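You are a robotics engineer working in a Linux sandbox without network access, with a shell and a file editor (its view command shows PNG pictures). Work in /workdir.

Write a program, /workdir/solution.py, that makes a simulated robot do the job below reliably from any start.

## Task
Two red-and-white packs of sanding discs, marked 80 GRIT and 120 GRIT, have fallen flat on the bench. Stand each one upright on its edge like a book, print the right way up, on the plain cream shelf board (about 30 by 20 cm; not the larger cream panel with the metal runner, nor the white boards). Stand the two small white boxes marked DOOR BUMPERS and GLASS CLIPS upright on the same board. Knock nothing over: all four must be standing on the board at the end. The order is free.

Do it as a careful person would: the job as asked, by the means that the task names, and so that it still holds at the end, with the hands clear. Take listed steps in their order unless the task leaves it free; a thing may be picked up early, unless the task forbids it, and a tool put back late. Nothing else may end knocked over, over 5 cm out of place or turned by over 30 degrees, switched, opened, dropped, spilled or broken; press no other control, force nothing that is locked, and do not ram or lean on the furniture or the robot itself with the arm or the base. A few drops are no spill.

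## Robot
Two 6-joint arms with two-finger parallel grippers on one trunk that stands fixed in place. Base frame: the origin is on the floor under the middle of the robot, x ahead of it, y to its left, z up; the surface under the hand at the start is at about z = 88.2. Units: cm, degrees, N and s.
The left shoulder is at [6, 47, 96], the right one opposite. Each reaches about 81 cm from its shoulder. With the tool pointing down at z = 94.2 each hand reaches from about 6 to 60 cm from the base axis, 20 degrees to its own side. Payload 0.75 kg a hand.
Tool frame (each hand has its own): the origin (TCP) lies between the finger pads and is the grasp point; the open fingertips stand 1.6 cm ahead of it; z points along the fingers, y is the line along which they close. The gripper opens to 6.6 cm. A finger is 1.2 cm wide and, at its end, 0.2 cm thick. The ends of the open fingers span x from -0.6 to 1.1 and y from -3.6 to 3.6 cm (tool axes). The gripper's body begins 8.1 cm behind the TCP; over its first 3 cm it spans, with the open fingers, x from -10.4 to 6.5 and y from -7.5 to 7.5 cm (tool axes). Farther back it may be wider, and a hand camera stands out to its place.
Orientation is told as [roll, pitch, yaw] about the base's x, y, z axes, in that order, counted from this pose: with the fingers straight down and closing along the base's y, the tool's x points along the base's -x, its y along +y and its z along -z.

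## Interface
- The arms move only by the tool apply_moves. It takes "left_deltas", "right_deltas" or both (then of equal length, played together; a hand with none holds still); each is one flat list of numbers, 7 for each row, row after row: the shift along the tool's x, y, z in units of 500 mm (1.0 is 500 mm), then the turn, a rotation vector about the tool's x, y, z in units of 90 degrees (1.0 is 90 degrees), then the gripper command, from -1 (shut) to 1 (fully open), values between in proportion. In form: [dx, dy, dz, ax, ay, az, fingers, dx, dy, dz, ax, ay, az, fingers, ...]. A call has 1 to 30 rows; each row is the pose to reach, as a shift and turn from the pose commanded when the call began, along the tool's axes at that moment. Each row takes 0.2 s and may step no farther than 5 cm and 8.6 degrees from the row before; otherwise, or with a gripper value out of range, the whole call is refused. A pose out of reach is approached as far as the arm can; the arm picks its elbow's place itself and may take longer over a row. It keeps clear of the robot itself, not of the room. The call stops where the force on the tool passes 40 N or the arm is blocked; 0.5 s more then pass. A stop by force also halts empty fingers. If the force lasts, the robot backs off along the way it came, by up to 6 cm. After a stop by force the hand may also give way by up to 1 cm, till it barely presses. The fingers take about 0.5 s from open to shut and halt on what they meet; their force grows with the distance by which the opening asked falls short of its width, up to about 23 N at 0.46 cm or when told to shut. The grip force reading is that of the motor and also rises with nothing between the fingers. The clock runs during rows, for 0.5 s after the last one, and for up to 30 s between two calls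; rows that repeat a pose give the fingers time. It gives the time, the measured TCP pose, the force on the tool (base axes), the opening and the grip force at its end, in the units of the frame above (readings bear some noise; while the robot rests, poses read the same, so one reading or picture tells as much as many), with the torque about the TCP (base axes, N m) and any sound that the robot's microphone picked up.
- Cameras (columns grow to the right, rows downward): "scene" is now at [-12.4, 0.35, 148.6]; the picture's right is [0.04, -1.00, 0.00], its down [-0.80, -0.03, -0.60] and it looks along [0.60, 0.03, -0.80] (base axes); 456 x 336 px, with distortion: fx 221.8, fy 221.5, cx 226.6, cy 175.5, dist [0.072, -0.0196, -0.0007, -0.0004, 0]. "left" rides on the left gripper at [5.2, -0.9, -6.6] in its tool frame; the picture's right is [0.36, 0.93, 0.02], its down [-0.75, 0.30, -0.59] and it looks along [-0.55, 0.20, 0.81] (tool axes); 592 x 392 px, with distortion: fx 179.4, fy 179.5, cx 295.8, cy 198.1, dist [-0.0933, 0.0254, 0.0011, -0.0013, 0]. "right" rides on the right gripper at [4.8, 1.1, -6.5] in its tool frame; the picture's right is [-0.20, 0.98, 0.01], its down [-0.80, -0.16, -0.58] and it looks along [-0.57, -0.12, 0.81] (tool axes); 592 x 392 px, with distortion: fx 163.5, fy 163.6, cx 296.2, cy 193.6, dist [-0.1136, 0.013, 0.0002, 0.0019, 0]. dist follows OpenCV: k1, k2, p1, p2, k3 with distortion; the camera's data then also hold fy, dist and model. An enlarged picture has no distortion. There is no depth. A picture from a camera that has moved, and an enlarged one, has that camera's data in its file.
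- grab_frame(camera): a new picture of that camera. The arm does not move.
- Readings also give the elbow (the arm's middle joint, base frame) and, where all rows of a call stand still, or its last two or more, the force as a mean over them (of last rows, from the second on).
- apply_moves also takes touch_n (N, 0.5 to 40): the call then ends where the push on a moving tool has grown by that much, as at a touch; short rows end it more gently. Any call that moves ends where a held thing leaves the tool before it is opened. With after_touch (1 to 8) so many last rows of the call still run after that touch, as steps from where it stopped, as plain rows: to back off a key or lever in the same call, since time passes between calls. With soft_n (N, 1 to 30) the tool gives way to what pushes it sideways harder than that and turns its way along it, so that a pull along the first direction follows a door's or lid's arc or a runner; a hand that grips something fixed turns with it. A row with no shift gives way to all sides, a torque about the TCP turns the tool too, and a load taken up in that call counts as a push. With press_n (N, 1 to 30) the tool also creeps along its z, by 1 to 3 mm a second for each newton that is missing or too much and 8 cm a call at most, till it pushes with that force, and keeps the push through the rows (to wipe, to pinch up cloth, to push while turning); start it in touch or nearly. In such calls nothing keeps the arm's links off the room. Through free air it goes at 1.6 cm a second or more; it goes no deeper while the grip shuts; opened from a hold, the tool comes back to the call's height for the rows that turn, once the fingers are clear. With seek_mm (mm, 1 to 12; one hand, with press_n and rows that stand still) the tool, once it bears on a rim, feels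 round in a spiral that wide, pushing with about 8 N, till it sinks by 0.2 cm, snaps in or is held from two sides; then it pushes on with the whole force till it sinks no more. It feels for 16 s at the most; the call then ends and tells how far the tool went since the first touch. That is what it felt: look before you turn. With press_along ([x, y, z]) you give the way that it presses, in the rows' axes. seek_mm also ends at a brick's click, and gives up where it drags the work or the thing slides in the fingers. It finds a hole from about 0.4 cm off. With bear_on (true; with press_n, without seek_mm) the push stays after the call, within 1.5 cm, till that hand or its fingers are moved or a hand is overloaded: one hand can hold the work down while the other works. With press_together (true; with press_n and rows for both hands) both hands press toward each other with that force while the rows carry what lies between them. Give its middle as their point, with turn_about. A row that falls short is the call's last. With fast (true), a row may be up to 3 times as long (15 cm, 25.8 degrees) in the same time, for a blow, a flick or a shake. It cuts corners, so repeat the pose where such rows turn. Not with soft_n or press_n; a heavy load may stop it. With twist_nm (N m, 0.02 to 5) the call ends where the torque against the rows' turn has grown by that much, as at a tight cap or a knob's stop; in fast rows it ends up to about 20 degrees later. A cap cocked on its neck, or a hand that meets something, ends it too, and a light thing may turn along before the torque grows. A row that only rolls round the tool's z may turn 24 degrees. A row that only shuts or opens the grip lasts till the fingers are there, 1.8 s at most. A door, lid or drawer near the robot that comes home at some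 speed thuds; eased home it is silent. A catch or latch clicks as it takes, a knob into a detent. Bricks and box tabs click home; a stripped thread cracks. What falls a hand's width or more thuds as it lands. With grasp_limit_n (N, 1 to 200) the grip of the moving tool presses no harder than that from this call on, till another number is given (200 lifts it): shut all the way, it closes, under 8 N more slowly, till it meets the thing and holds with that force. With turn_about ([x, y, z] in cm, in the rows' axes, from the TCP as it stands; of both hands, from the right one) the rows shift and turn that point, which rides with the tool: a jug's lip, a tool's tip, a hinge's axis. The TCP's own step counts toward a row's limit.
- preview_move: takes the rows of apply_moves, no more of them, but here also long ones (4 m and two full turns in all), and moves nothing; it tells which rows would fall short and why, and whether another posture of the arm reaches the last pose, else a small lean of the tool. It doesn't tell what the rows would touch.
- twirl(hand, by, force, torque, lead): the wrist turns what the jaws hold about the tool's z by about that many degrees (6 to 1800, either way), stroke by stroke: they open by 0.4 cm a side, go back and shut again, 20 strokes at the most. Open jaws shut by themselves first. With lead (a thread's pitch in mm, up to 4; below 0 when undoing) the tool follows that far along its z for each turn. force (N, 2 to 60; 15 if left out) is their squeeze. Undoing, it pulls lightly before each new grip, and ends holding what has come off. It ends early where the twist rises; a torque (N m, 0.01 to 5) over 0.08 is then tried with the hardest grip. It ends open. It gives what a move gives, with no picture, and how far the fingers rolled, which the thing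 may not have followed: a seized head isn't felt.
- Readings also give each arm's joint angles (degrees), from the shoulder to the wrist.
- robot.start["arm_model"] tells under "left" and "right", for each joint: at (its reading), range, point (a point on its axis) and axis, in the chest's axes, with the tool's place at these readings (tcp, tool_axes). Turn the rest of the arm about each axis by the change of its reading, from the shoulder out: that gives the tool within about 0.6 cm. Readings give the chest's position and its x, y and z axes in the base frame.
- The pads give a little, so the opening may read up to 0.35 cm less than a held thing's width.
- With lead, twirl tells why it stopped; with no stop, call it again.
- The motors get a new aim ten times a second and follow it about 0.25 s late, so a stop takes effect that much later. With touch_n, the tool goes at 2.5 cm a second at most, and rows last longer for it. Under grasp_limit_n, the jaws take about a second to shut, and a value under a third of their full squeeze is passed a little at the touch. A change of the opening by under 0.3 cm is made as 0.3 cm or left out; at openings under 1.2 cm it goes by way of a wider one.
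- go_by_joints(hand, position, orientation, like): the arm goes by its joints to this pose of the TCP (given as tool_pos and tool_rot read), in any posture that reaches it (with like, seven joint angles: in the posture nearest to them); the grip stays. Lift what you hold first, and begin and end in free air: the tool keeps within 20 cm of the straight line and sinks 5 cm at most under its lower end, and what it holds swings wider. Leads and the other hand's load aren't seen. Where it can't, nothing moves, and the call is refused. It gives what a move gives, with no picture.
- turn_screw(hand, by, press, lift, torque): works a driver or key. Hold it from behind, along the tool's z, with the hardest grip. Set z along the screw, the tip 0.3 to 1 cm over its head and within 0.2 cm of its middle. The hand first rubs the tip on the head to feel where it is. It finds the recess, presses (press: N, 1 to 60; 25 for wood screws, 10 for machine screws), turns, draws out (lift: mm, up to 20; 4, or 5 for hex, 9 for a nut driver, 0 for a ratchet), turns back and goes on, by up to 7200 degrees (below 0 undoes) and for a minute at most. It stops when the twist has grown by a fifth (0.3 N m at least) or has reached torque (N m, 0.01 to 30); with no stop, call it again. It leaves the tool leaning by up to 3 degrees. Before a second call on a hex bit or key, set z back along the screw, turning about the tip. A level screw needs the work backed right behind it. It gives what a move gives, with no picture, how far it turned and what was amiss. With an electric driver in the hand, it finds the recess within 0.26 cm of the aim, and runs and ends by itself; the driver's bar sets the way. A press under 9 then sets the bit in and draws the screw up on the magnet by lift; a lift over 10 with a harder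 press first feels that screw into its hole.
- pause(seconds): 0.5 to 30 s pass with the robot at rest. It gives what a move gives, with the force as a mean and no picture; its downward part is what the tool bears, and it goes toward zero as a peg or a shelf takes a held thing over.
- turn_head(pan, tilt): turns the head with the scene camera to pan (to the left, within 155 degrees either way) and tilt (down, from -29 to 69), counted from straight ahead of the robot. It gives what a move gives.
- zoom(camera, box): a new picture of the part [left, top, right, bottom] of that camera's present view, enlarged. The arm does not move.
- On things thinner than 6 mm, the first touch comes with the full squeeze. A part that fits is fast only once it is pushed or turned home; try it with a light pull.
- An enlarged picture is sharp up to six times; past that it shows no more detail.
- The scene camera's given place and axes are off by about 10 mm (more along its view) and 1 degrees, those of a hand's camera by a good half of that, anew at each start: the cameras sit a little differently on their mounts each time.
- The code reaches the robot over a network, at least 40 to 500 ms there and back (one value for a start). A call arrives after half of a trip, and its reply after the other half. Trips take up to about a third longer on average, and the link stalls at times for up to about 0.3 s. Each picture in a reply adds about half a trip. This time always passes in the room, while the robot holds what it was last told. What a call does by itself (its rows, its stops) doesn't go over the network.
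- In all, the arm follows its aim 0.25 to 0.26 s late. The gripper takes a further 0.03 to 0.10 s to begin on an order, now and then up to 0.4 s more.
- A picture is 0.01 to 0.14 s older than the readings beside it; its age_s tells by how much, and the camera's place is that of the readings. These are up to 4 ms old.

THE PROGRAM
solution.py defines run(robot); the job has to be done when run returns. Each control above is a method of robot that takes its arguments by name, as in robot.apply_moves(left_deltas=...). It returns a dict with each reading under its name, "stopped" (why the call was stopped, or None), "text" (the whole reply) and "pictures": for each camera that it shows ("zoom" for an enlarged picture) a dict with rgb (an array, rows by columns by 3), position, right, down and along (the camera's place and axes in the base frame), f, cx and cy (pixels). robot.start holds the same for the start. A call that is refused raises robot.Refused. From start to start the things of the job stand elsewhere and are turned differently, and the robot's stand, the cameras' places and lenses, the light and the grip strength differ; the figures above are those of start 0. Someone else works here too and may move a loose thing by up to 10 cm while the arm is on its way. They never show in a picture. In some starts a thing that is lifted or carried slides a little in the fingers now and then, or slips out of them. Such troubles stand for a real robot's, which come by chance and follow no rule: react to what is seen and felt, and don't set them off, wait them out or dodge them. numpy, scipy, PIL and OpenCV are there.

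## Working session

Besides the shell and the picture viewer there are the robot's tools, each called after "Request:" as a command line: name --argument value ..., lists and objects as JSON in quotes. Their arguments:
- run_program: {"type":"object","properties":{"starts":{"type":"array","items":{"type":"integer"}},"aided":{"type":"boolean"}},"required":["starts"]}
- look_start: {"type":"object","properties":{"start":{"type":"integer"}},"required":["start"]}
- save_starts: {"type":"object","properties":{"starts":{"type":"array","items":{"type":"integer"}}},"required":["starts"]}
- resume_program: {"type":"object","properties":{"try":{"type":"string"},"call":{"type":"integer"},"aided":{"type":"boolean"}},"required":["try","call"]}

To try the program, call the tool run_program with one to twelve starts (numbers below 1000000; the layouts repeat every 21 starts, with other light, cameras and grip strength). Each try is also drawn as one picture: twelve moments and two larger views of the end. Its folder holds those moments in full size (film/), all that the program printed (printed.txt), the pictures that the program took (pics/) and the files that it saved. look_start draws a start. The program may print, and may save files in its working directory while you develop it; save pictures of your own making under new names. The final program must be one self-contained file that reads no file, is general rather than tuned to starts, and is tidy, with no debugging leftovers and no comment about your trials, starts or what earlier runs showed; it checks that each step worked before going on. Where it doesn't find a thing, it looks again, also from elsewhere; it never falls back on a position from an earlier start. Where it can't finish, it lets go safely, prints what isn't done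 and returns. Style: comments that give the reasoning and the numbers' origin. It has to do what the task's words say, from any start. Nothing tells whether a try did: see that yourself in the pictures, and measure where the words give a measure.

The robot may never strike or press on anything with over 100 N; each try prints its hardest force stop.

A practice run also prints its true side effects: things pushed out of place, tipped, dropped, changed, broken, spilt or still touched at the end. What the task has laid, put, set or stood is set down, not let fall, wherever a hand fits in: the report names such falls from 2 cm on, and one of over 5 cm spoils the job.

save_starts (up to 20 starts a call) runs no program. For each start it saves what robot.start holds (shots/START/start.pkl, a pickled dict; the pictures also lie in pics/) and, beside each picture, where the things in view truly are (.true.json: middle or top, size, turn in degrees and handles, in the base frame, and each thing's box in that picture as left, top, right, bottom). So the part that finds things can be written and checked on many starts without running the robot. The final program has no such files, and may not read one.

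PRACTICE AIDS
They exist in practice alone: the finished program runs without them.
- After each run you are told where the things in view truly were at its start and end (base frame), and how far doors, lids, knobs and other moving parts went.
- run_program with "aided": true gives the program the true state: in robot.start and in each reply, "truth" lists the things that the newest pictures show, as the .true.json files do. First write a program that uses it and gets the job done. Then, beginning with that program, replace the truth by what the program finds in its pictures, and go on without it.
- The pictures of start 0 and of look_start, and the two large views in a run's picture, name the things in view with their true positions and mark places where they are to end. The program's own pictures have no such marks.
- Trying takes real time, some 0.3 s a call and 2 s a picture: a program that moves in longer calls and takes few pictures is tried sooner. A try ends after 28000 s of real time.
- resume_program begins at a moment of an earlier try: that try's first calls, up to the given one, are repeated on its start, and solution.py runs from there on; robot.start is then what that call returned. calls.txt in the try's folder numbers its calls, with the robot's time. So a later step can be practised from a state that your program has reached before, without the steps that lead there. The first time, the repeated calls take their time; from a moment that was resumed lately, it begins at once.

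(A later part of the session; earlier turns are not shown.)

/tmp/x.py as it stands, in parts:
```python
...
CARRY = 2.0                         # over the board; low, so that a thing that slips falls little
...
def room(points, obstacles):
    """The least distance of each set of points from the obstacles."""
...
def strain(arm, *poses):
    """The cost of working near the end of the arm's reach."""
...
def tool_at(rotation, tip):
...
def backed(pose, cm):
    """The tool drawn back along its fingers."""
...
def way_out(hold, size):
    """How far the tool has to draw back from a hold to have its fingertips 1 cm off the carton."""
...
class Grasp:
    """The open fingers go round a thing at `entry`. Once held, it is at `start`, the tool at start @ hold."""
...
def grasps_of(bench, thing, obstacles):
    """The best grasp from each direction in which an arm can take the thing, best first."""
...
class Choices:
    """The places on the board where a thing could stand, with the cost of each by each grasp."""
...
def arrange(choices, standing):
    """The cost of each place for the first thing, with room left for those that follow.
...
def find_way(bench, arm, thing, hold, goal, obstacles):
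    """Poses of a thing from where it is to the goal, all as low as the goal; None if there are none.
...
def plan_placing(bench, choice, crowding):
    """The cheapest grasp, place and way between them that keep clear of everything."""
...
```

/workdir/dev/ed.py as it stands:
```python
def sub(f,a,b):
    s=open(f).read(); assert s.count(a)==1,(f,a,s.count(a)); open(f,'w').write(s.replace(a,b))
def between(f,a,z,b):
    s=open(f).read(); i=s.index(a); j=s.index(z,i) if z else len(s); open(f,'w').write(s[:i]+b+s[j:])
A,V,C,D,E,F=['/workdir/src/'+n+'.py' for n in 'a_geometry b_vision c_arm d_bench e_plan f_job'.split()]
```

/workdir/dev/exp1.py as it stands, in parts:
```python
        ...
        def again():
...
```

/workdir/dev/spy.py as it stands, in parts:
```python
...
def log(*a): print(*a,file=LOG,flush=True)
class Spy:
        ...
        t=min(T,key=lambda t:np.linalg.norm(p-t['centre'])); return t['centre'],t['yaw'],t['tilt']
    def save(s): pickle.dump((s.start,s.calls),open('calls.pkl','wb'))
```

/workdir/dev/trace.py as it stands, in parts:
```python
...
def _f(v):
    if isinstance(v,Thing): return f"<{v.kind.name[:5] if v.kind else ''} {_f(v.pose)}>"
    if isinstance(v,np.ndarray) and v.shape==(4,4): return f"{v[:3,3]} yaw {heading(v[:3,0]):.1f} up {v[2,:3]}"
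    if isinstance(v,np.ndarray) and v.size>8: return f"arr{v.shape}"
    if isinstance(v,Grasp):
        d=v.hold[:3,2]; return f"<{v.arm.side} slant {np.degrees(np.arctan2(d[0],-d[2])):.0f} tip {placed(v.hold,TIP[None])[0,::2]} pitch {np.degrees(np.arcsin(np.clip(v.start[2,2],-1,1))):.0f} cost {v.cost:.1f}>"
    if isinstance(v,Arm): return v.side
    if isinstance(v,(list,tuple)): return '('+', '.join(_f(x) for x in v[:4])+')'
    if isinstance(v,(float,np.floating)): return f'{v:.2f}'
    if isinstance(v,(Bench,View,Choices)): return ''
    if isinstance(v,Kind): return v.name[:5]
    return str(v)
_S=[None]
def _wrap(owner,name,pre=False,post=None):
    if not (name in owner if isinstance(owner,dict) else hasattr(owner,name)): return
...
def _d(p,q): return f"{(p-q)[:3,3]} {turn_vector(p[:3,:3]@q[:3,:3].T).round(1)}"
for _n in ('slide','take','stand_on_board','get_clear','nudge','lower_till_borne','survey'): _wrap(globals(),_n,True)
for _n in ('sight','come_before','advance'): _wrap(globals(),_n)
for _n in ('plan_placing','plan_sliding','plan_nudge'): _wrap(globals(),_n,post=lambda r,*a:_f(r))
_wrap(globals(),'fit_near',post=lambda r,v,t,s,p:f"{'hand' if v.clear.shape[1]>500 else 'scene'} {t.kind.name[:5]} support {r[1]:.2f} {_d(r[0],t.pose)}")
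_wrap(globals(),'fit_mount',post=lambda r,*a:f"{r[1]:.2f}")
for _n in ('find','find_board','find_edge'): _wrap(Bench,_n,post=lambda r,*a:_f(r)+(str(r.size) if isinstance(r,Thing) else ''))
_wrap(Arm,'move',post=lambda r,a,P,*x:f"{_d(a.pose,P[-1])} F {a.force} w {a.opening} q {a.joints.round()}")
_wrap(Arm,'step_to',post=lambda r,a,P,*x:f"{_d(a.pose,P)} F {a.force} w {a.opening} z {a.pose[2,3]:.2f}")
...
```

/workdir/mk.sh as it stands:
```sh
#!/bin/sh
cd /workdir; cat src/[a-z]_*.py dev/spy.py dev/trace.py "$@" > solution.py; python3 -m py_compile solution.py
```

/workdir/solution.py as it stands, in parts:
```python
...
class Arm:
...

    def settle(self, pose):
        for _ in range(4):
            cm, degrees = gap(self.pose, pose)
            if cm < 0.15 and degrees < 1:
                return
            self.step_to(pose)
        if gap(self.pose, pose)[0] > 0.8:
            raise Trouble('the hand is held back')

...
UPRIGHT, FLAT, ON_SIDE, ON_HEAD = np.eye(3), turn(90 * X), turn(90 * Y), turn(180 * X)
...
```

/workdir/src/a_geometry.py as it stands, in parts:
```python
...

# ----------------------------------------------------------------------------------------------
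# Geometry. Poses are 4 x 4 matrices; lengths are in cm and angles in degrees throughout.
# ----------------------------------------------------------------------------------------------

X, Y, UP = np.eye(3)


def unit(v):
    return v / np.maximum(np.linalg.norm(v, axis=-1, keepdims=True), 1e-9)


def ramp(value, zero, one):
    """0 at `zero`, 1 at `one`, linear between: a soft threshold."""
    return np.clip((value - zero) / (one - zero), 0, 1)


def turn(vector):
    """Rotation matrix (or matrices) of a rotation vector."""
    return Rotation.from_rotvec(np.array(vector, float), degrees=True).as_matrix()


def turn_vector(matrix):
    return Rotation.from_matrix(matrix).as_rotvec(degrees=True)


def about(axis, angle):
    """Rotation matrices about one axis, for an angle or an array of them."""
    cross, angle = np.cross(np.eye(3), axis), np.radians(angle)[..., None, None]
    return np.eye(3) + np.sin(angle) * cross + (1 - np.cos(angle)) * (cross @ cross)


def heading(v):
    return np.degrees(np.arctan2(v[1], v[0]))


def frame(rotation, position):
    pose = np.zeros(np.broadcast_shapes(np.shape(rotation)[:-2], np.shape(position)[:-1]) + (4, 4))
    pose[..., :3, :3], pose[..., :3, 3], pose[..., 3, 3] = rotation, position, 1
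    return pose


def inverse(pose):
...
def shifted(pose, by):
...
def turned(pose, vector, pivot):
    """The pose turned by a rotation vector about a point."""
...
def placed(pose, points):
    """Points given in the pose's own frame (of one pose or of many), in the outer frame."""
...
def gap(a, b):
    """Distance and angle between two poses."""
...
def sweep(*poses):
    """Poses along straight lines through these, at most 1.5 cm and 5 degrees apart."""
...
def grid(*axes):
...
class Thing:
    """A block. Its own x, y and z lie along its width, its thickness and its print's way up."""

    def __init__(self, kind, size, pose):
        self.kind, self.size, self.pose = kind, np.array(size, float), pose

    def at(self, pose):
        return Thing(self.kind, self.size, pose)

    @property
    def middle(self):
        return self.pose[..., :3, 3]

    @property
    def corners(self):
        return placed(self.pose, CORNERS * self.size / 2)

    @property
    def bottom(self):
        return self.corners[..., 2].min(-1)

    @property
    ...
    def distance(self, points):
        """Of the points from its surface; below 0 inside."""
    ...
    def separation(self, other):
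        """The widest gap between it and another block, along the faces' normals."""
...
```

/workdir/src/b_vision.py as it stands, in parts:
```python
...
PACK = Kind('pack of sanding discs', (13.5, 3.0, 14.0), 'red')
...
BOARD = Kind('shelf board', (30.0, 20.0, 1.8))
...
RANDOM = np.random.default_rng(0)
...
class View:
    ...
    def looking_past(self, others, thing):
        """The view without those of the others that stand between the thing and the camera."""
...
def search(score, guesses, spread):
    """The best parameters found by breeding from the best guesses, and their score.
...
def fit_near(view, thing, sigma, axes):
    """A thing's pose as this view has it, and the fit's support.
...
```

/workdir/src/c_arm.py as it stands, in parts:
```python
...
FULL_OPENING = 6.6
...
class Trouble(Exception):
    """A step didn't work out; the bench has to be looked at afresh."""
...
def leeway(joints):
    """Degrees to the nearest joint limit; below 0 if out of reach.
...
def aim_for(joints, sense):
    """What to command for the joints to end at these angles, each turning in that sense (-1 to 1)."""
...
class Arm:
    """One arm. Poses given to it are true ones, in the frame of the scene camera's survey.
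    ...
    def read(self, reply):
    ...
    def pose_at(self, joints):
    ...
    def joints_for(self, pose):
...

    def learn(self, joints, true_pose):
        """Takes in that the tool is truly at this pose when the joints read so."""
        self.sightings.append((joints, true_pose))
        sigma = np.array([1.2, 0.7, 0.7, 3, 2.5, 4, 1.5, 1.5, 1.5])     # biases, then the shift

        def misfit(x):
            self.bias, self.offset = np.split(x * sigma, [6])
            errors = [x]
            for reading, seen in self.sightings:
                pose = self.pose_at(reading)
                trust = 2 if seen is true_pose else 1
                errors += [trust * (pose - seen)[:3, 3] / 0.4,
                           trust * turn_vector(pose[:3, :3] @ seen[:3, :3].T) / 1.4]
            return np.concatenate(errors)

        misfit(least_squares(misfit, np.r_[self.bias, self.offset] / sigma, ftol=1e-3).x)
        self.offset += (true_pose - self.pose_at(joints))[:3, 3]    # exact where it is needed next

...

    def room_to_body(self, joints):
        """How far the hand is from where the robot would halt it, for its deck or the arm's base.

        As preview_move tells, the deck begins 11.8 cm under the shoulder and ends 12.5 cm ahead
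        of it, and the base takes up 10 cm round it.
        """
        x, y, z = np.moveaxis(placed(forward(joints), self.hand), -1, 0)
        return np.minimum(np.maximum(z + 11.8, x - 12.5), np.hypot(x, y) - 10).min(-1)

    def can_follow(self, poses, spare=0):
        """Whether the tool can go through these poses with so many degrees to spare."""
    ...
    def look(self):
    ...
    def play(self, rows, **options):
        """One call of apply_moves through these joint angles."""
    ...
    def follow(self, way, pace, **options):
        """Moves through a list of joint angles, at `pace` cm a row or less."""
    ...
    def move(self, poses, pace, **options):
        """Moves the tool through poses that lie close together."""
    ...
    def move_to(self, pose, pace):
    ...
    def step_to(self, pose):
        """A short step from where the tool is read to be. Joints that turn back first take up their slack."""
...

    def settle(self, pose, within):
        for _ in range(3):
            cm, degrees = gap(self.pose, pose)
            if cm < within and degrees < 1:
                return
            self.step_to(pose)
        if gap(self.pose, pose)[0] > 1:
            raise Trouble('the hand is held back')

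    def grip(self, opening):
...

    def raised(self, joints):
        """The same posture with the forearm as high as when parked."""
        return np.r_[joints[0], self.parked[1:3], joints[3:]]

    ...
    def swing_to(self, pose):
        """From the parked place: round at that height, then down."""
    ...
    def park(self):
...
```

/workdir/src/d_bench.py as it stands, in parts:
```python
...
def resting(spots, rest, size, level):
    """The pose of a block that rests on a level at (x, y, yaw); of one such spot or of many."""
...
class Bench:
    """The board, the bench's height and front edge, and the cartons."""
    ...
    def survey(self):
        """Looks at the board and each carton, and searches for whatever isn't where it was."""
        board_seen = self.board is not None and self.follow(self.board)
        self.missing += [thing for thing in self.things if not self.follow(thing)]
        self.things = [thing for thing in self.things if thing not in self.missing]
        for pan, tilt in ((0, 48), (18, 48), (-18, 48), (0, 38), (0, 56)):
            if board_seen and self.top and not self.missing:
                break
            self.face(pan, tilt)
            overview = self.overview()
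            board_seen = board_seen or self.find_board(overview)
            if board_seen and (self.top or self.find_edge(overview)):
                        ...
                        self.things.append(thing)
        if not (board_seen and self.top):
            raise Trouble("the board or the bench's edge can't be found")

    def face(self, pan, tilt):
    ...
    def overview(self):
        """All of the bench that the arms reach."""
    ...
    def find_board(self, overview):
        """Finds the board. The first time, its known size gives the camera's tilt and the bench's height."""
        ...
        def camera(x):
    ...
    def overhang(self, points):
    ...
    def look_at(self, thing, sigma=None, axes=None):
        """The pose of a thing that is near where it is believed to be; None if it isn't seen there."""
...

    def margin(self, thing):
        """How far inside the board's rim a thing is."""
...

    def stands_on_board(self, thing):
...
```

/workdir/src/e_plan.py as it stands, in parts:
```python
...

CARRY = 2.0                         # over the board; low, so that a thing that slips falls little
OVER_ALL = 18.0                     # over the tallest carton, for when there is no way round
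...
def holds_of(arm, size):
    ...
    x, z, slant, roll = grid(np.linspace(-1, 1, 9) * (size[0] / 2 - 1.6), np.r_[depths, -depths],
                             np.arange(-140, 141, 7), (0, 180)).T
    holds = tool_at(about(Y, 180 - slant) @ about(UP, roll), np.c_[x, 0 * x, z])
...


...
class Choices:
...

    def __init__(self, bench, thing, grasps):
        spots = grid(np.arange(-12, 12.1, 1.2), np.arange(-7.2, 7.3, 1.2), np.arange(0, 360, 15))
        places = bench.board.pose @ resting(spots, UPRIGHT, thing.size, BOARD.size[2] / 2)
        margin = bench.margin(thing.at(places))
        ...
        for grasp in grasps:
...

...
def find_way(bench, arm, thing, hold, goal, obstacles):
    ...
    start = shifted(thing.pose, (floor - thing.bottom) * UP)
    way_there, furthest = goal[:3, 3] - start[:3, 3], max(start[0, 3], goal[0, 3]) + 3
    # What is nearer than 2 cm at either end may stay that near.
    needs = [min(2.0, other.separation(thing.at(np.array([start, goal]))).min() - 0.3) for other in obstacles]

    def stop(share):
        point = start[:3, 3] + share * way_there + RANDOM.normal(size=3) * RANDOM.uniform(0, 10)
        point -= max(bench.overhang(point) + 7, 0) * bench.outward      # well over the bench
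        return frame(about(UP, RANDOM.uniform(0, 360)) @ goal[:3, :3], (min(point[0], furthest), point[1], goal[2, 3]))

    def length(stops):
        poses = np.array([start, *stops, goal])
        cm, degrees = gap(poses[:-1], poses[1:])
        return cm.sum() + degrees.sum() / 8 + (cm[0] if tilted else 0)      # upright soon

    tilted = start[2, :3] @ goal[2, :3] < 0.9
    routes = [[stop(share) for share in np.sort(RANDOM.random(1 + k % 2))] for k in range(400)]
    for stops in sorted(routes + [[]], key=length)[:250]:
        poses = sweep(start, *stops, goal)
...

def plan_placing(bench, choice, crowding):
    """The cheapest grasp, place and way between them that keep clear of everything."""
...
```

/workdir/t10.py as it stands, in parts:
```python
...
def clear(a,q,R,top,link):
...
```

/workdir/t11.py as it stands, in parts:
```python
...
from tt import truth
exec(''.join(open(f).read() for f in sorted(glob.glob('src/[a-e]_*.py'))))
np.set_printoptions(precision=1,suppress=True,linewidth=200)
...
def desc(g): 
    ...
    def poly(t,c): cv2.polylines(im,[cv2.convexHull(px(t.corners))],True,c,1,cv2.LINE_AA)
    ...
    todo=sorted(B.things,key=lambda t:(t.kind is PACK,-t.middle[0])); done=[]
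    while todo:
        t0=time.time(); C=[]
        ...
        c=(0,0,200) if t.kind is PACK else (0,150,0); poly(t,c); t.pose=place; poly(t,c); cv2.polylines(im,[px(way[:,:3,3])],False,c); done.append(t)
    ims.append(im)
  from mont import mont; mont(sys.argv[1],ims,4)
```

```bash
cd /workdir && python3 - <<'EOF'
exec(open('dev/ed.py').read())
between(E,'CARRY = 2.0','def room','''CARRY = 2.8                         # over the board; under 5 cm over the bench, should the thing slip out
OVER_ALL = 18.0                     # over the tallest carton, for when there is no way round
HOVER = np.array([-2, 0, 4.5])      # from just before a thing to where the hand's camera sees it well


''')
sub(E,'np.arange(-140, 141, 7)','np.arange(-175, 176, 7)')
sub(E,'def __init__(self, bench, thing, grasps):','def __init__(self, bench, thing, grasps, rest):')
sub(E,'resting(spots, UPRIGHT, thing.size, BOARD','resting(spots, rest, thing.size, BOARD')
sub(E,'''        return frame(about(UP, RANDOM.uniform(0, 360)) @ goal[:3, :3], (min(point[0], furthest), point[1], goal[2, 3]))
''','''        yaw = 0 if thing.at(goal).lies_flat else RANDOM.uniform(0, 360)     # what is slid can't be turned
        return frame(about(UP, yaw) @ goal[:3, :3], (min(point[0], furthest), point[1], goal[2, 3]))
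''')
between(E,'def plan_placing',None,'''def plan_placing(bench, thing, grasps, later):
    """The cheapest grasp, place and way between them that keep clear of everything.

    `later` holds the things that follow, each with its grasps. A thing that can't be brought
    upright in one go is stood on its side, to be taken again.
    """
    obstacles = bench.obstacles(thing)
    standing = [other for other in obstacles[2:] if bench.stands_on_board(other)]
    later = [Choices(bench, other, its_grasps, UPRIGHT) for other, its_grasps in later]
    for rest, height in ((UPRIGHT, CARRY), (UPRIGHT, OVER_ALL), (ON_SIDE, CARRY), (ON_SIDE.T, CARRY)):
        choice = Choices(bench, thing, grasps, rest)
        space = np.min([other.separation(thing.at(choice.places)) for other in obstacles[2:]], axis=0, initial=9)
        costs = np.where(space > 1, choice.costs + arrange([choice, *later], standing), np.inf)
        for _ in range(min(40, np.isfinite(costs).sum())):
            g, p = np.unravel_index(costs.argmin(), costs.shape)
            grasp, place = grasps[g], choice.places[p]
            leaving = backed(place @ grasp.hold, np.linspace(0, way_out(grasp.hold, thing.size), 4))
            if room(placed(leaving, grasp.arm.hand), obstacles).min() > 1.2:
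                way = find_way(bench, grasp.arm, thing.at(grasp.start), grasp.hold,
                               shifted(place, height * UP), obstacles)
                if way is not None:
                    return grasp, place, np.concatenate([way, sweep(way[-1], shifted(place, CARRY * UP))[2:]])
            # What is much like this choice would likely fail in the same way.
            alike = gap(place, choice.places)[0] < 3
            costs += 0.7 * alike
            costs[g] += 0.3 + 2 * alike
            costs[g, p] = np.inf
    raise Trouble('there is no way to bring it onto the board')


class Shove:
    """A way for an arm's fingertips that moves a thing to where it is easier to take, by these grasps."""

    def __init__(self, arm, way, grasps, cost):
        self.arm, self.way, self.grasps, self.cost = arm, way, grasps, cost


def sliding_way(bench, thing, goal):
    """An arm, and the way of its open fingertips as they bear on a flat carton and draw it to the goal."""
    # They bear behind its middle, so that it can't see-saw over the bench's edge.
    spot = thing.middle + thing.size[1] / 2 * UP - 0.13 * thing.size[0] * bench.outward
    yaw, slant = grid(np.arange(0, 360, 15), np.arange(-45, 46, 15)).T
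    tools = tool_at(about(UP, heading(bench.outward) + yaw) @ about(Y, 180 - slant), spot)
    holds = inverse(thing.pose) @ tools
    costs = np.array([strain(arm, tools, shifted(tools, UP + HOVER), goal @ holds) + (slant / 20) ** 2
                      + abs(np.sin(np.radians(yaw))) + abs(arm.joints_for(tools)[:, 5]) / 200
                      + 20 * ramp(room(placed(tools, arm.hand), bench.obstacles(thing)), 2, 0.7)
                      for arm in bench.arms])
    for k in np.argsort(costs, axis=None)[:min(6, np.isfinite(costs).sum())]:
        arm, i = bench.arms[k // len(holds)], k % len(holds)
        way = find_way(bench, arm, thing, holds[i], goal, bench.obstacles(thing))
        if way is not None:
            return arm, shifted(tools[i], (way[:, :3, 3] - thing.middle) * (1, 1, 0))
    return None


def plan_sliding(bench, thing):
    """The best shove that draws a flat carton part way over the bench's edge; None if there is none."""
    obstacles, along = bench.obstacles(thing), np.cross(UP, bench.outward)
    face, top = np.sign(thing.pose[2, 1]) * UP, unit(thing.pose[:3, 2] * (1, 1, 0))
    foothold = 0.2 * thing.size[0]      # how far its middle stays inside the edge
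    nearest = thing.middle - (bench.overhang(thing.middle) + foothold) * bench.outward
    nearest = frame(np.column_stack([np.cross(face, top), face, top]),
                    np.r_[nearest[:2], bench.level + thing.size[1] / 2])
    best = None
    for shift in sorted(np.arange(-45, 46, 3), key=abs):
        there, effort = thing.at(shifted(nearest, shift * along)), 0.8 + 0.12 * abs(shift)
        if best and best.cost < effort + 1.2:
            break
        if abs(there.middle[1]) < 45 and min(other.separation(there) for other in obstacles[1:]) > 1:
            grasps = grasps_of(bench, there, obstacles)
            if grasps and (best is None or effort + grasps[0].cost < best.cost):
                sliding = sliding_way(bench, thing, there.pose)
                if sliding:
                    best = Shove(*sliding, grasps, effort + grasps[0].cost)
    return best


def plan_turning(bench, thing):
    """The best shove that turns a standing carton; None if there is none.

    Far out, the hand has to slant along the arm, and so can't take a carton that faces it squarely.
    Pushed low down near one end, the carton turns about its other end and doesn't tip.
    """
    obstacles, shoves = bench.obstacles(thing), []
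    away = thing.pose[:3, 1] * np.sign(thing.pose[0, 1])
    for end, angle in product((-1, 1), (20, 35)):
        aside = end * np.cross(away, UP)
        half = abs(aside @ thing.pose[:3, :3]) @ thing.size / 2
        spot = thing.middle + (half - 1.3) * aside - thing.size[1] / 2 * away
        spot[2] = thing.bottom + 3.5
        swing = turned(np.eye(4), end * angle * UP, thing.middle - 0.8 * half * aside)
        there, push = thing.at(swing @ thing.pose), placed(swing, spot[None])[0] - spot
        grasps = grasps_of(bench, there, obstacles)
        if any(other.separation(there) < 1.5 for other in obstacles[2:]):
            continue
        for arm, yaw, slant in product(bench.arms, (-20, 0, 20), (30, 45)):
            tool = tool_at(about(UP, heading(push) + yaw) @ about(Y, 180 - slant), spot)
            way = sweep(shifted(tool, -1.8 * unit(push)), shifted(tool, push))
            cost = (2 + angle / 35 + (grasps[0].cost if grasps else 15) + abs(yaw) / 100
                    + strain(arm, way[0], way[-1], shifted(way[0], HOVER)))
            if np.isfinite(cost) and room(placed(way, arm.hand), obstacles).min() > 1:
                shoves.append(Shove(arm, way, grasps, cost))
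    return min(shoves, key=lambda shove: shove.cost, default=None)


''')
open(F,'w').write('''# ----------------------------------------------------------------------------------------------
# The job. Each round looks at the whole bench, takes one step with one carton, and parks the arm,
# so whatever has been moved or has slipped is simply found where it now is.
# ----------------------------------------------------------------------------------------------

# How far a pose may be off, as three shifts along the tool's axes and three turns about them.
ARM_UNKNOWN = (1.5, 1.5, 1.5, 4, 4, 4)
ARM_SIGHTED = (0.3, 0.3, 0.3, 1, 1, 1)
IN_HAND = (1.3, 0.6, 1.3, 1.5, 15, 1.5)     # it can slide and swing between the pads
BEARING = 3     # N on a carton that is slid; the joints' friction adds about 5 N to it


def sight(bench, arm, thing, sigma):
    """Checks that a thing is still in its place, and corrects the arm by where its camera sees it."""
    seen, support = fit_near(arm.look().looking_past(bench.things, thing), thing, sigma, arm.pose)
    now = bench.look_at(thing)
    if now is None:     # gone, or only hidden behind the arm
        moved = support < 0.7 or gap(seen, thing.pose)[0] > 2
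    else:
        moved = gap(now, thing.pose)[0] > 0.6 or gap(now, thing.pose)[1] > 4
    if moved:
        raise Trouble('it has been moved')
    if support > 0.7:
        arm.learn(thing.pose @ inverse(seen) @ arm.pose)
    return support > 0.7


def come_before(bench, arm, thing, pose):
    """Brings the tool to a pose that is just clear of a thing, guided by the hand's camera."""
    arm.swing_to(shifted(pose, HOVER))
    if not sight(bench, arm, thing, ARM_UNKNOWN):
        raise Trouble("the hand's camera doesn't see it")
    arm.move_to(pose, 1.5)
    sight(bench, arm, thing, ARM_SIGHTED)
    arm.settle(pose)


def slide(bench, thing, shove):
    arm = shove.arm
    come_before(bench, arm, thing, shifted(shove.way[0], UP))
    arm.step_to(shifted(shove.way[0], 0.2 * UP))
    arm.play(np.array([arm.aim] * 8), press_n=BEARING)
    arm.move(shove.way, 0.6, press_n=BEARING)
    thing.pose = shifted(thing.pose, (shove.way[-1] - shove.way[0])[:3, 3])
    arm.move_to(shifted(arm.pose, 3 * UP), 1.0)


def push_round(bench, thing, shove):
    arm = shove.arm
    come_before(bench, arm, thing, shove.way[0])
    arm.grip(0)
    arm.move(shove.way, 0.4)
    arm.move(shove.way[::-1], 1.0)


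def take(bench, thing, grasp):
    """Goes round a thing step by step, watching that the hand keeps up, and shuts the fingers on it."""
    arm, before = grasp.arm, backed(grasp.entry, way_out(grasp.hold, thing.size))
    come_before(bench, arm, thing, before)
    try:
        for pose in sweep(before, grasp.entry)[1:]:
            arm.step_to(pose)
            if gap(arm.pose, pose)[0] > 0.9:
                raise Trouble('the hand is held back')
        if thing.lies_flat:
            arm.move(sweep(grasp.entry, grasp.start @ grasp.hold), 1.0)
        arm.grip(0)
        if abs(arm.opening - thing.size[1]) > 0.8:
            raise Trouble('it is not between the fingers')
    except Trouble:
        arm.grip(FULL_OPENING)
        arm.move_to(before, 1.0)
        raise


def held_pose(bench, arm, thing):
    """Where a held thing truly is, by the scene camera or else by the hand's."""
    pose = bench.look_at(thing, IN_HAND, arm.pose)
    seen, support = fit_near(arm.look(), thing, IN_HAND, arm.pose)
    if pose is None:
        pose = seen if support > 0.7 else thing.pose
    return pose


def carry(bench, thing, grasp, place, way, later):
    """Brings a held thing over its place, and returns the tool's pose that would stand it there.

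    It is looked at before it crosses the board's rim, and at the end. If it has slid in the
    fingers, or the board has been moved, the rest of the way is planned anew.
    """
    arm, hold = grasp.arm, grasp.hold
    for _ in range(10):
        at_rim = bench.board.separation(thing.at(shifted(way, -CARRY * UP))) < 2.5
        stop = at_rim.argmax() or len(way) - 1
        with suppress(Trouble):     # the look that follows tells what has happened
            arm.move_to(way[0] @ hold, 1.2)
            arm.move(way[:stop + 1] @ hold, 2.0)
        thing.pose = arm.pose @ inverse(hold)
        if not arm.is_holding:
            raise Trouble('it has slipped out of the fingers')
        thing.pose = held_pose(bench, arm, thing)
        hold, way = inverse(thing.pose) @ arm.pose, way[stop:]
        cm, degrees = gap(thing.pose, way[0])
        if bench.board_has_moved() or cm > 1.2 or degrees > 7:
            _, place, way = plan_placing(bench, thing, [Grasp(arm, hold, arm.pose, thing.pose, 0)], later)
        elif len(way) == 1:
            thing.pose = place
            return place @ hold
    raise Trouble("it doesn't stay put in the fingers")


def set_down(arm, height):
    """Lowers a held thing from about that height till it is borne: the hand then sinks no more."""
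    arm.move_to(shifted(arm.pose, -max(height - 0.9, 0.1) * UP), 0.8)
    heights = [np.inf, arm.pose[2, 3]]
    for _ in range(14):
        arm.step_to(shifted(arm.pose, -0.45 * UP))
        heights.append(arm.pose[2, 3])
        if heights[-3] - heights[-1] < 0.33:
            break
    arm.follow([aim_for(arm.joints, 0)], 1.0)       # stop pressing


def let_go(arm):
    """Opens the fingers and draws them back by more than the deepest hold, as far as the arm can."""
    arm.grip(FULL_OPENING)
    ways = (sweep(arm.pose, backed(arm.pose, cm)) for cm in (8, 6, 4, 2))
    way = next((way for way in ways if arm.can_follow(way)), None)
    if way is not None:
        arm.move(way, 1.2)


def stand_on_board(bench, thing, grasps, later):
    grasp, place, way = plan_placing(bench, thing, grasps, later)
    take(bench, thing, grasp)
    arm = grasp.arm
    try:
        arm.settle(shifted(carry(bench, thing, grasp, place, way, later), CARRY * UP))
    finally:
        if arm.is_holding:
            with suppress(Trouble):
                set_down(arm, CARRY)
            let_go(arm)


def advance(bench, todo, shoves):
    """One step toward standing the first of these things on the board. `shoves` counts theirs so far."""
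    plans = []
    for thing in todo:
        grasps = grasps_of(bench, thing, bench.obstacles(thing))
        cost = grasps[0].cost - 1.5 * shoves[thing] if grasps else np.inf
        shove = (plan_sliding if thing.lies_flat else plan_turning)(bench, thing) if cost > 2.5 else None
        if shove and shove.cost < cost:
            if thing is todo[0]:
                shoves[thing] += 1
                (slide if thing.lies_flat else push_round)(bench, thing, shove)
                return
            grasps = shove.grasps
        plans.append((thing, grasps))
    stand_on_board(bench, *plans[0], plans[1:])


def get_clear(arm):
    """Parks an empty hand, open. A move that is stopped on the way is tried again."""
    for _ in range(3):
        with suppress(Trouble):
            if not arm.is_parked:
                arm.park()
            if arm.asked < FULL_OPENING:
                arm.grip(FULL_OPENING)
            return


def run(robot):
    arms = [Arm(robot, side) for side in ('left', 'right')]
    bench, rounds, shoves = Bench(robot, arms), Counter(), Counter()
    while True:
        for arm in arms:
            get_clear(arm)
        if not bench.survey():
            print("Not done: the shelf board or the bench's edge can't be found.")
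            return
        # The boxes go first, and the farthest first: the tall packs would be in their way.
        # A thing that gives trouble makes way for the others, and is given up in the end.
        left = [thing for thing in bench.things if not bench.stands_on_board(thing)]
        todo = sorted((thing for thing in left if rounds[thing] < 12), key=lambda thing: (
            rounds[thing] // 4, thing.kind is PACK, -shoves[thing], -thing.middle[0]))
        if not todo:
            break
        rounds[todo[0]] += 1
        try:
            advance(bench, todo, shoves)
        except Trouble as trouble:
            print(f'Trouble with a {todo[0].kind.name}: {trouble}. Looking again.')
    for thing in bench.missing:
        print(f"Not done: a {thing.kind.name} can't be found.")
    for thing in left:
        print(f'Not done: a {thing.kind.name} is not standing on the board.')
    if not left and not bench.missing:
        print('Done: both packs and both boxes stand upright on the board.')
''')
sub(D,'''        """Looks at the board and each carton, and searches for whatever isn't where it was."""
''','''        """Looks at the board and each carton, and searches for whatever isn't where it was.

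        Tells whether the board and the bench's edge are known.
        """
''')
sub(D,'''        if not (board_seen and self.top):
            raise Trouble("the board or the bench's edge can't be found")
''','''        return board_seen and self.top is not None
''')
sub(D,'''    def margin(''','''    def board_has_moved(self):
        before = self.board.corners
        if not self.follow(self.board):
            self.find_board(self.overview())
        return self.board.distance(before).max() > 0.8

    def margin(''')
sub(C,'''    def learn(self, joints, true_pose):
        """Takes in that the tool is truly at this pose when the joints read so."""
        self.sightings.append((joints, true_pose))''','''    def learn(self, true_pose):
        """Takes in that the tool is truly at this pose now."""
        self.sightings.append((self.joints, true_pose))''')
sub(C,"(true_pose - self.pose_at(joints))[:3, 3]    # exact","(true_pose - self.pose)[:3, 3]       # exact")
sub(C,"def settle(self, pose, within):","def settle(self, pose):")
sub(C,"cm < within and","cm < 0.22 and")
sub(C,'''    def raised(self''','''    @property
    def is_holding(self):
        return self.asked == 0 and self.opening > 2       # the thinnest carton is 3 cm

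    def raised(self''')
s=open('dev/trace.py').read()
s=s.replace("('slide','take','stand_on_board','get_clear','nudge','lower_till_borne','survey')","('slide','take','push_round','set_down')")
s=s.replace("('plan_placing','plan_sliding','plan_nudge')","('plan_placing',)")
s=s.replace("    if isinstance(v,Arm)","    if isinstance(v,Shove): return f'<{v.arm.side} {(v.way[-1]-v.way[0])[:3,3]} cost {v.cost:.1f}>'\n    if isinstance(v,Arm)")
s=s.replace("post=lambda r,*a:_f(r)+(str(r.size) if isinstance(r,Thing) else ''))","post=lambda r,b,t,*a:_f(r)+(_f(t)+str(t.size) if r and isinstance(t,Thing) else ''))")
s=s.replace("F {a.force}","F {_F(a)}").replace("_S=[None]","_S=[None]\ndef _F(a): return _S[0].calls[-1]['reply'].get(a.side+'_force')")
s=s.replace("support {r[1]:.2f} {_d(r[0],t.pose)}\")","{sys._getframe(2).f_code.co_name}/{sys._getframe(3).f_code.co_name} support {r[1]:.2f} {_d(r[0],t.pose)}\"+_keep(v,t,s,p,r))\nFITS=[]\ndef _keep(v,t,s,p,r): FITS.append((len(_S[0].calls),v.clear.shape[1]>500,t.kind.name,t.size,t.pose,s,p,r)); return ''")
open('dev/trace.py','w').write(s)
sub('dev/spy.py',"pickle.dump((s.start,s.calls)","pickle.dump((s.start,s.calls,FITS)")
EOF
./mk.sh && python3 - <<'EOF'
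exec(open('/workdir/dev/ed.py').read())
between('/workdir/t11.py','    while todo:','    ims.append','''    shoves=Counter()
    def slide(B,t,s): print('   slide',(s.way[-1]-s.way[0])[:3,3],round(s.cost,1)); t.pose=shifted(t.pose,(s.way[-1]-s.way[0])[:3,3])
    def push_round(B,t,s):
        print('   push',(s.way[-1]-s.way[0])[:3,3],round(s.cost,1),[(c['name'],(np.array(c['centre'])-t.middle)[:2],c['size']) for c in B.clutter if np.linalg.norm(c['centre']-t.middle)<15]); poly(t,(255,150,0)); t.pose=s.grasps[0].start
    def stand_on_board(B,t,G,later):
        t1=time.time(); todo.pop(0); g,place,way=plan_placing(B,t,G,later)
        if g.cost>3.5 or way[:,2,3].max()>105 or place[2,2]<.9 or VERB: print('  ',t.kind.name[:5],t.middle[:2],len(G),desc(g),'spare',leeway(g.arm.joints_for(way@g.hold)).min().round(),'n',len(way),way[:,2,3].max().round(),'gap',np.array([o.separation(t.at(place)) for o in done]),'margin',B.margin(t.at(place)).round(1),'t',np.diff([t0,t1,time.time()]))
        c=(0,0,200) if t.kind is PACK else (0,150,0); poly(t,c); t.pose=place; poly(t,c); cv2.polylines(im,[px(way[:,:3,3])],False,c); done.append(t)
    while todo:
        t0=time.time()
        try: advance(B,todo,shoves)
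        except Trouble as e: print('  FAIL',e)
''')
sub('/workdir/t11.py',"src/[a-e]_*.py","src/[a-f]_*.py")
sub('/workdir/t11.py',"  ims=[]\n","  ims=[]; VERB=len(sys.argv)<6\n")
EOF
cd /workdir; time python3 t11.py v/a.png 0 2 3 5 6 8 9 10 11 14 18 19
```

```text
== 0 [38.8 -1.  89.1]
   slide [-2. -0.  0.] 2.1
   slide [-1.9 -0.   0. ] 2.1
== 2 [51.8 -9.9 89. ]
   small [69.5 13.5] 13 l slant 70 tip [-0.7  0.5] pitch 90 cost 3.9 spare 10.0 n 16 98.0 gap [] margin 2.9 t [3.2 0.9]
   slide [-1.8 -0.2  0. ] 2.2
   slide [-1.8 -0.2  0. ] 2.3
== 3 [49.8 -0.1 89.3]
   slide [-2.4  0.1  0. ] 1.4
   slide [-2.4  0.1  0. ] 1.8
== 5 [42.4  4.7 88. ]
   push [ 3.3 -2.6  0. ] 3.9 []
   slide [-2.3 -2.8  0. ] 3.7
   slide [-2.   0.2  0. ] 2.5
   pack  [ 27.6 -20.5] 30 r slant -28 tip [-1.3  4.5] pitch 26 cost 4.9 spare 18.0 n 32 100.0 gap [ 6.1  2.5 19.7] margin 1.5 t [0.7 0.1]
== 6 [37.5 -3.1 88.1]
   slide [-2.2 -0.   0. ] 2.9
   slide [-2.2 -0.   0. ] 2.6
== 8 [41.2 -7.1 89.9]
   slide [-2.   0.2  0. ] 1.6
   slide [-2.2  0.2  0. ] 1.3
   pack  [ 29.  -26.4] 30 r slant -14 tip [-4.  4.] pitch 12 cost 4.1 spare 12.0 n 48 104.0 gap [13.1 13.1  5.2] margin 1.4 t [0.6 0.2]
== 9 [40.   3.  88.1]
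   push [ 4.8 -3.3  0. ] 4.0 []
   small [ 54.  -28.2] 30 r slant -21 tip [0.  0.2] pitch 90 cost 0.2 spare 3.0 n 34 112.0 gap [3.7] margin 2.9 t [5.3 2.6]
   slide [-2.  -0.1  0. ] 2.5
   slide [-1.9 -3.1  0. ] 3.1
== 10 [42.8  7.5 88.7]
   slide [-1.9  0.   0. ] 2.5
   slide [-2.  0.  0.] 2.3
== 11 [ 35.1 -13.4  88.4]
   push [6.  0.6 0. ] 6.7 []
   slide [-1.4 -0.   0. ] 4.9
   pack  [ 28.3 -41.2] 8 r slant 0 tip [-1.3  4.6] pitch 26 cost 4.1 spare 20.0 n 28 100.0 gap [5. 5.] margin 2.8 t [4.2 0.2]
   slide [-2.1 -0.1  0. ] 2.4
== 14 [39.7 -9.6 88.8]
   slide [-1.6  0.2  0. ] 2.4
   slide [-1.8  0.2  0. ] 2.8
== 18 [40.4 -8.5 89.8]
   push [ 5.2 -3.5  0. ] 4.2 []
   slide [-1.8  0.2  0. ] 1.9
   slide [-2.   0.2  0. ] 2.1
== 19 [34.  -2.  88.8]
   slide [-2.2  0.   0. ] 2.0
   slide [-2.2  3.   0. ] 2.5
real	3m11.253s
user	3m8.014s
sys	0m3.167s
```

View /workdir/v/a.png

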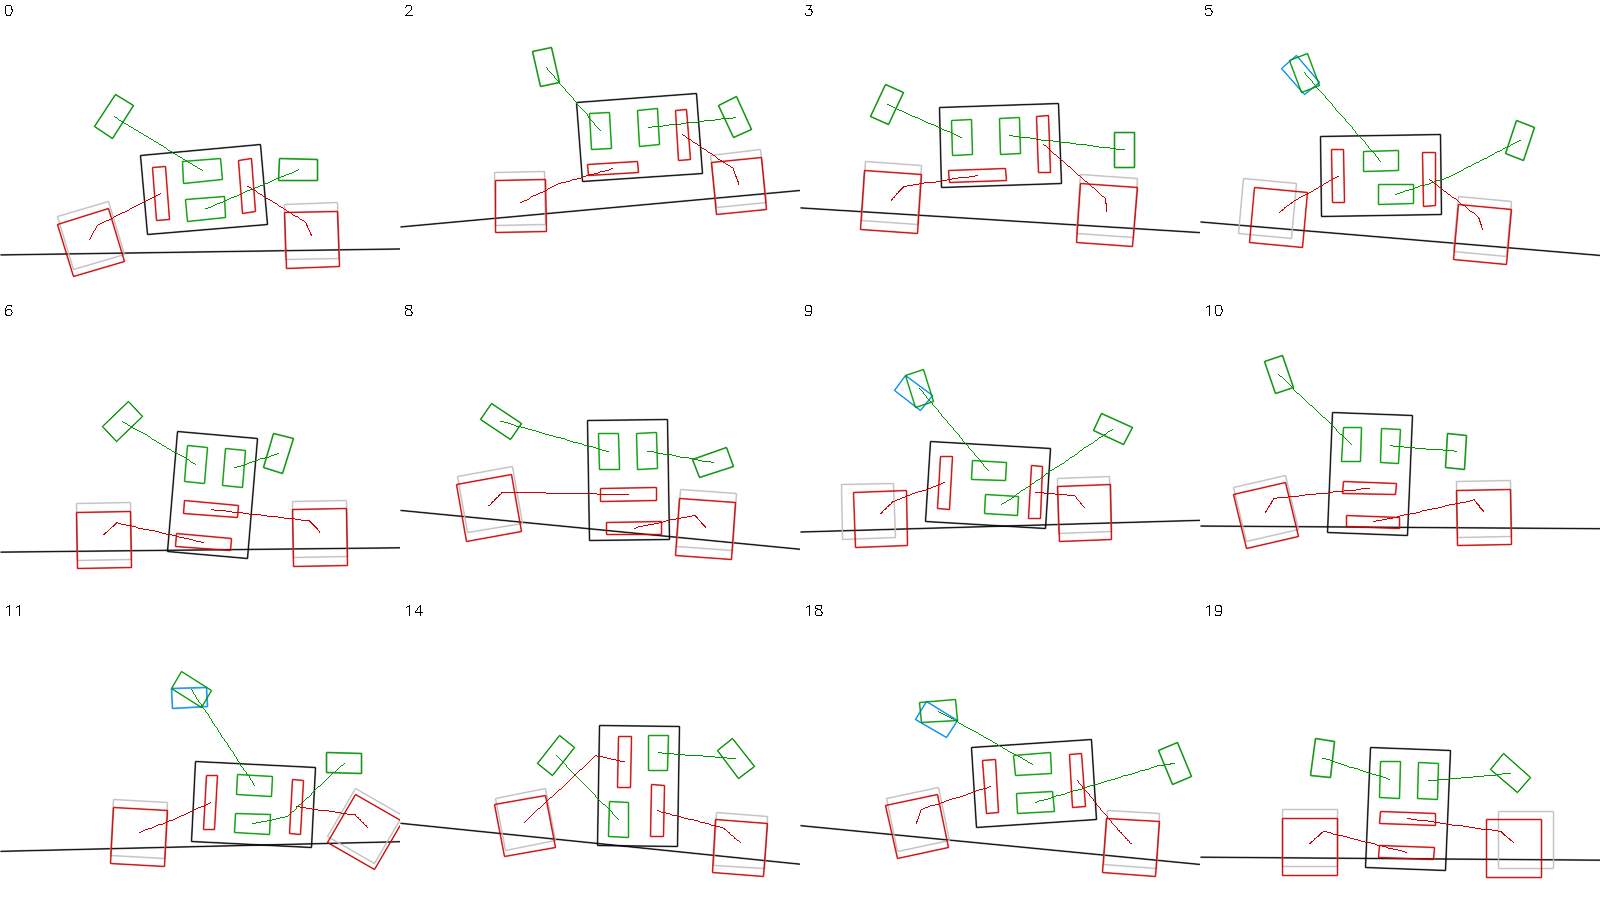

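```bash
cd /workdir && python3 - <<'EOF'
exec(open('dev/ed.py').read())
between(E,'    def stop(share):','    for stops in sorted','''    def stop(share):
        point = start[:3, 3] + share * way_there + RANDOM.normal(size=3) * RANDOM.uniform(2, 10)
        point -= max(bench.overhang(point) - nearest, 0) * bench.outward
        yaw = RANDOM.normal() * RANDOM.choice((0, 30, 120)) * (not slid)    # what is slid can't be turned
        return frame(about(UP, yaw) @ goal[:3, :3], (min(point[0], furthest), point[1], goal[2, 3]))

    def length(stops):
        poses = np.array([start, *stops, goal])
        cm, degrees = gap(poses[:-1], poses[1:])
        return cm.sum() + degrees.sum() / 8 + (cm[0] if tilted else 0)      # upright soon

    routes = [[stop(share) for share in np.sort(RANDOM.random(1 + k % 2))] for k in range(400)]
''')
sub(E,'''    way_there, furthest = goal[:3, 3] - start[:3, 3], max(start[0, 3], goal[0, 3]) + 3
''','''    way_there, slid, tilted = (goal - start)[:3, 3], thing.at(goal).lies_flat, start[2, :3] @ goal[2, :3] < 0.9
    # Stops lie well over the bench, and short of the tools and fittings at its back.
    nearest, furthest = max(-7, bench.overhang(goal[:3, 3])), max(start[0, 3], goal[0, 3]) + 3
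''')
EOF
python3 t11.py v/a.png 5 8 9 | grep -v slide; ./mk.sh
```

```text
== 5 [42.4  4.7 88. ]
   push [ 3.3 -2.6  0. ] 3.9 []
   small [68.  23.9] 18 l slant 49 tip [-0.7  0.3] pitch 90 cost 1.5 spare 14.0 n 24 97.0 gap [] margin 2.8 t [5.  0.8]
   small [ 51.1 -30. ] 30 r slant -28 tip [0.  0.3] pitch 90 cost 0.4 spare 15.0 n 39 97.0 gap [4.7] margin 2.8 t [4.7 0.5]
   pack  [31.8 30.3] 18 l slant -7 tip [1.3 2.9] pitch 26 cost 2.4 spare 20.0 n 32 100.0 gap [4.9 4.9] margin 2.6 t [2.2 0.2]
   pack  [ 27.6 -20.5] 30 r slant -21 tip [0.  3.7] pitch 26 cost 3.2 spare 14.0 n 34 100.0 gap [ 4.9  4.9 18.5] margin 2.7 t [0.7 0.1]
== 8 [41.2 -7.1 89.9]
   small [55.9 24.8] 22 l slant 63 tip [0.  0.5] pitch 90 cost 2.2 spare 15.0 n 20 99.0 gap [] margin 2.7 t [3.3 0.9]
   small [ 45.6 -28.3] 30 r slant 21 tip [0.  0.5] pitch 90 cost 0.2 spare 18.0 n 16 99.0 gap [4.6] margin 2.7 t [2.5 0.5]
   pack  [34.3 27.7] 30 l slant -35 tip [0. 4.] pitch 12 cost 1.7 spare 4.0 n 59 103.0 gap [11.9 11.9] margin 2.6 t [1.5 0.2]
   pack  [ 29.  -26.4] 30 r slant 14 tip [0.  3.2] pitch 19 cost 1.1 spare 16.0 n 46 103.0 gap [3.5 3.5 5.2] margin 3.0 t [0.6 0.2]
== 9 [40.   3.  88.1]
   push [ 4.8 -3.3  0. ] 4.0 []
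   small [64.1 20. ] 18 l slant -42 tip [0.  0.2] pitch 90 cost 1.1 spare 13.0 n 24 97.0 gap [] margin 2.8 t [5.9 0.9]
   small [ 54.  -28.2] 30 r slant -35 tip [0.  0.2] pitch 90 cost 0.6 spare 9.0 n 36 112.0 gap [4.9] margin 2.9 t [5.5 5.3]
   pack  [ 33.  -21.2] 30 r slant -14 tip [0.  2.8] pitch 26 cost 2.1 spare 17.0 n 32 100.0 gap [5.1 5.1] margin 2.8 t [4.2 0.2]
   pack  [31.5 29.8] 25 l slant 0 tip [1.2 2.8] pitch 26 cost 1.9 spare 15.0 n 33 100.0 gap [ 5.1  5.1 18.7] margin 2.8 t [0.6 0.1]
```

```bash
cd /workdir && python3 - <<'EOF'
exec(open('dev/ed.py').read())
sub(E,"OVER_ALL = 18.0                     # over the tallest carton, for when there is no way round","OVER_FLAT, OVER_ALL = 4.0, 18.0     # over a lying pack and over a standing one, if there is no way round")
sub(E,"    for rest, height in ((UPRIGHT, CARRY), (UPRIGHT, OVER_ALL), (ON_SIDE, CARRY), (ON_SIDE.T, CARRY)):","    for rest, height in ((UPRIGHT, CARRY), (UPRIGHT, OVER_FLAT), (UPRIGHT, OVER_ALL),\n                         (ON_SIDE, CARRY), (ON_SIDE.T, CARRY)):")
EOF
./mk.sh; cat > dev/brief.py <<'EOF'
import sys,re,glob
for d in sys.argv[1:]:
    L=open(d+'/log.txt').read().split('\n'); out=[]
    for l in L:
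        k=l.split(']')[0][1:]
        if '> slide' in l: out.append(f'slide@{k}')
        elif '> push_round' in l: out.append(f'push@{k}')
        elif '> take' in l: m=re.search(r'<(\w+) .*<(\w)\w+ slant (\S+) .* cost (\S+)>',l); out.append(f'| {m[1]}:{m[2]},{m[3]},c{m[4]}@{k}')
        elif 'TROUBLE' in l: out.append('!'+l.split('TROUBLE in ')[1][:70]+f'@{k}')
        elif l.startswith('  #'): out.append(l.strip()[:150])
        elif 'plan_placing' in l and 'cost 0.0>' in l and out and (out[-1].startswith(('held','!'))): out.append('replan')
        elif 'scene' in l and 'held_pose' in l:
            n=[float(x) for x in re.findall(r'-?\d+\.\d*',l.split('support')[1])]
            if n[0]<.8 or max(map(abs,n[1:4]))>.9 or max(map(abs,n[4:]))>5: out.append(f'held{n}@{k}')
        elif 'fit_near' in l and 'held_pose' not in l and float(l.split('support ')[1][:4])<.75: out.append('low:'+' '.join(l.split()[2:7]).replace('support ','')+f'@{k}')
        elif re.search(r'find\w* False',l): out.append(l.split()[1]+f' False@{k}')
        elif l.startswith('real'): out.append('real %.0f cpu %.0f'%(float(l.split()[1]),float(l.split()[3])))
    print('==',d[5:],' '.join(out)); print('   ',open(d+'/printed.txt').read().strip().split('\n')[-1][:150])
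EOF
```

```text
(no output)
```

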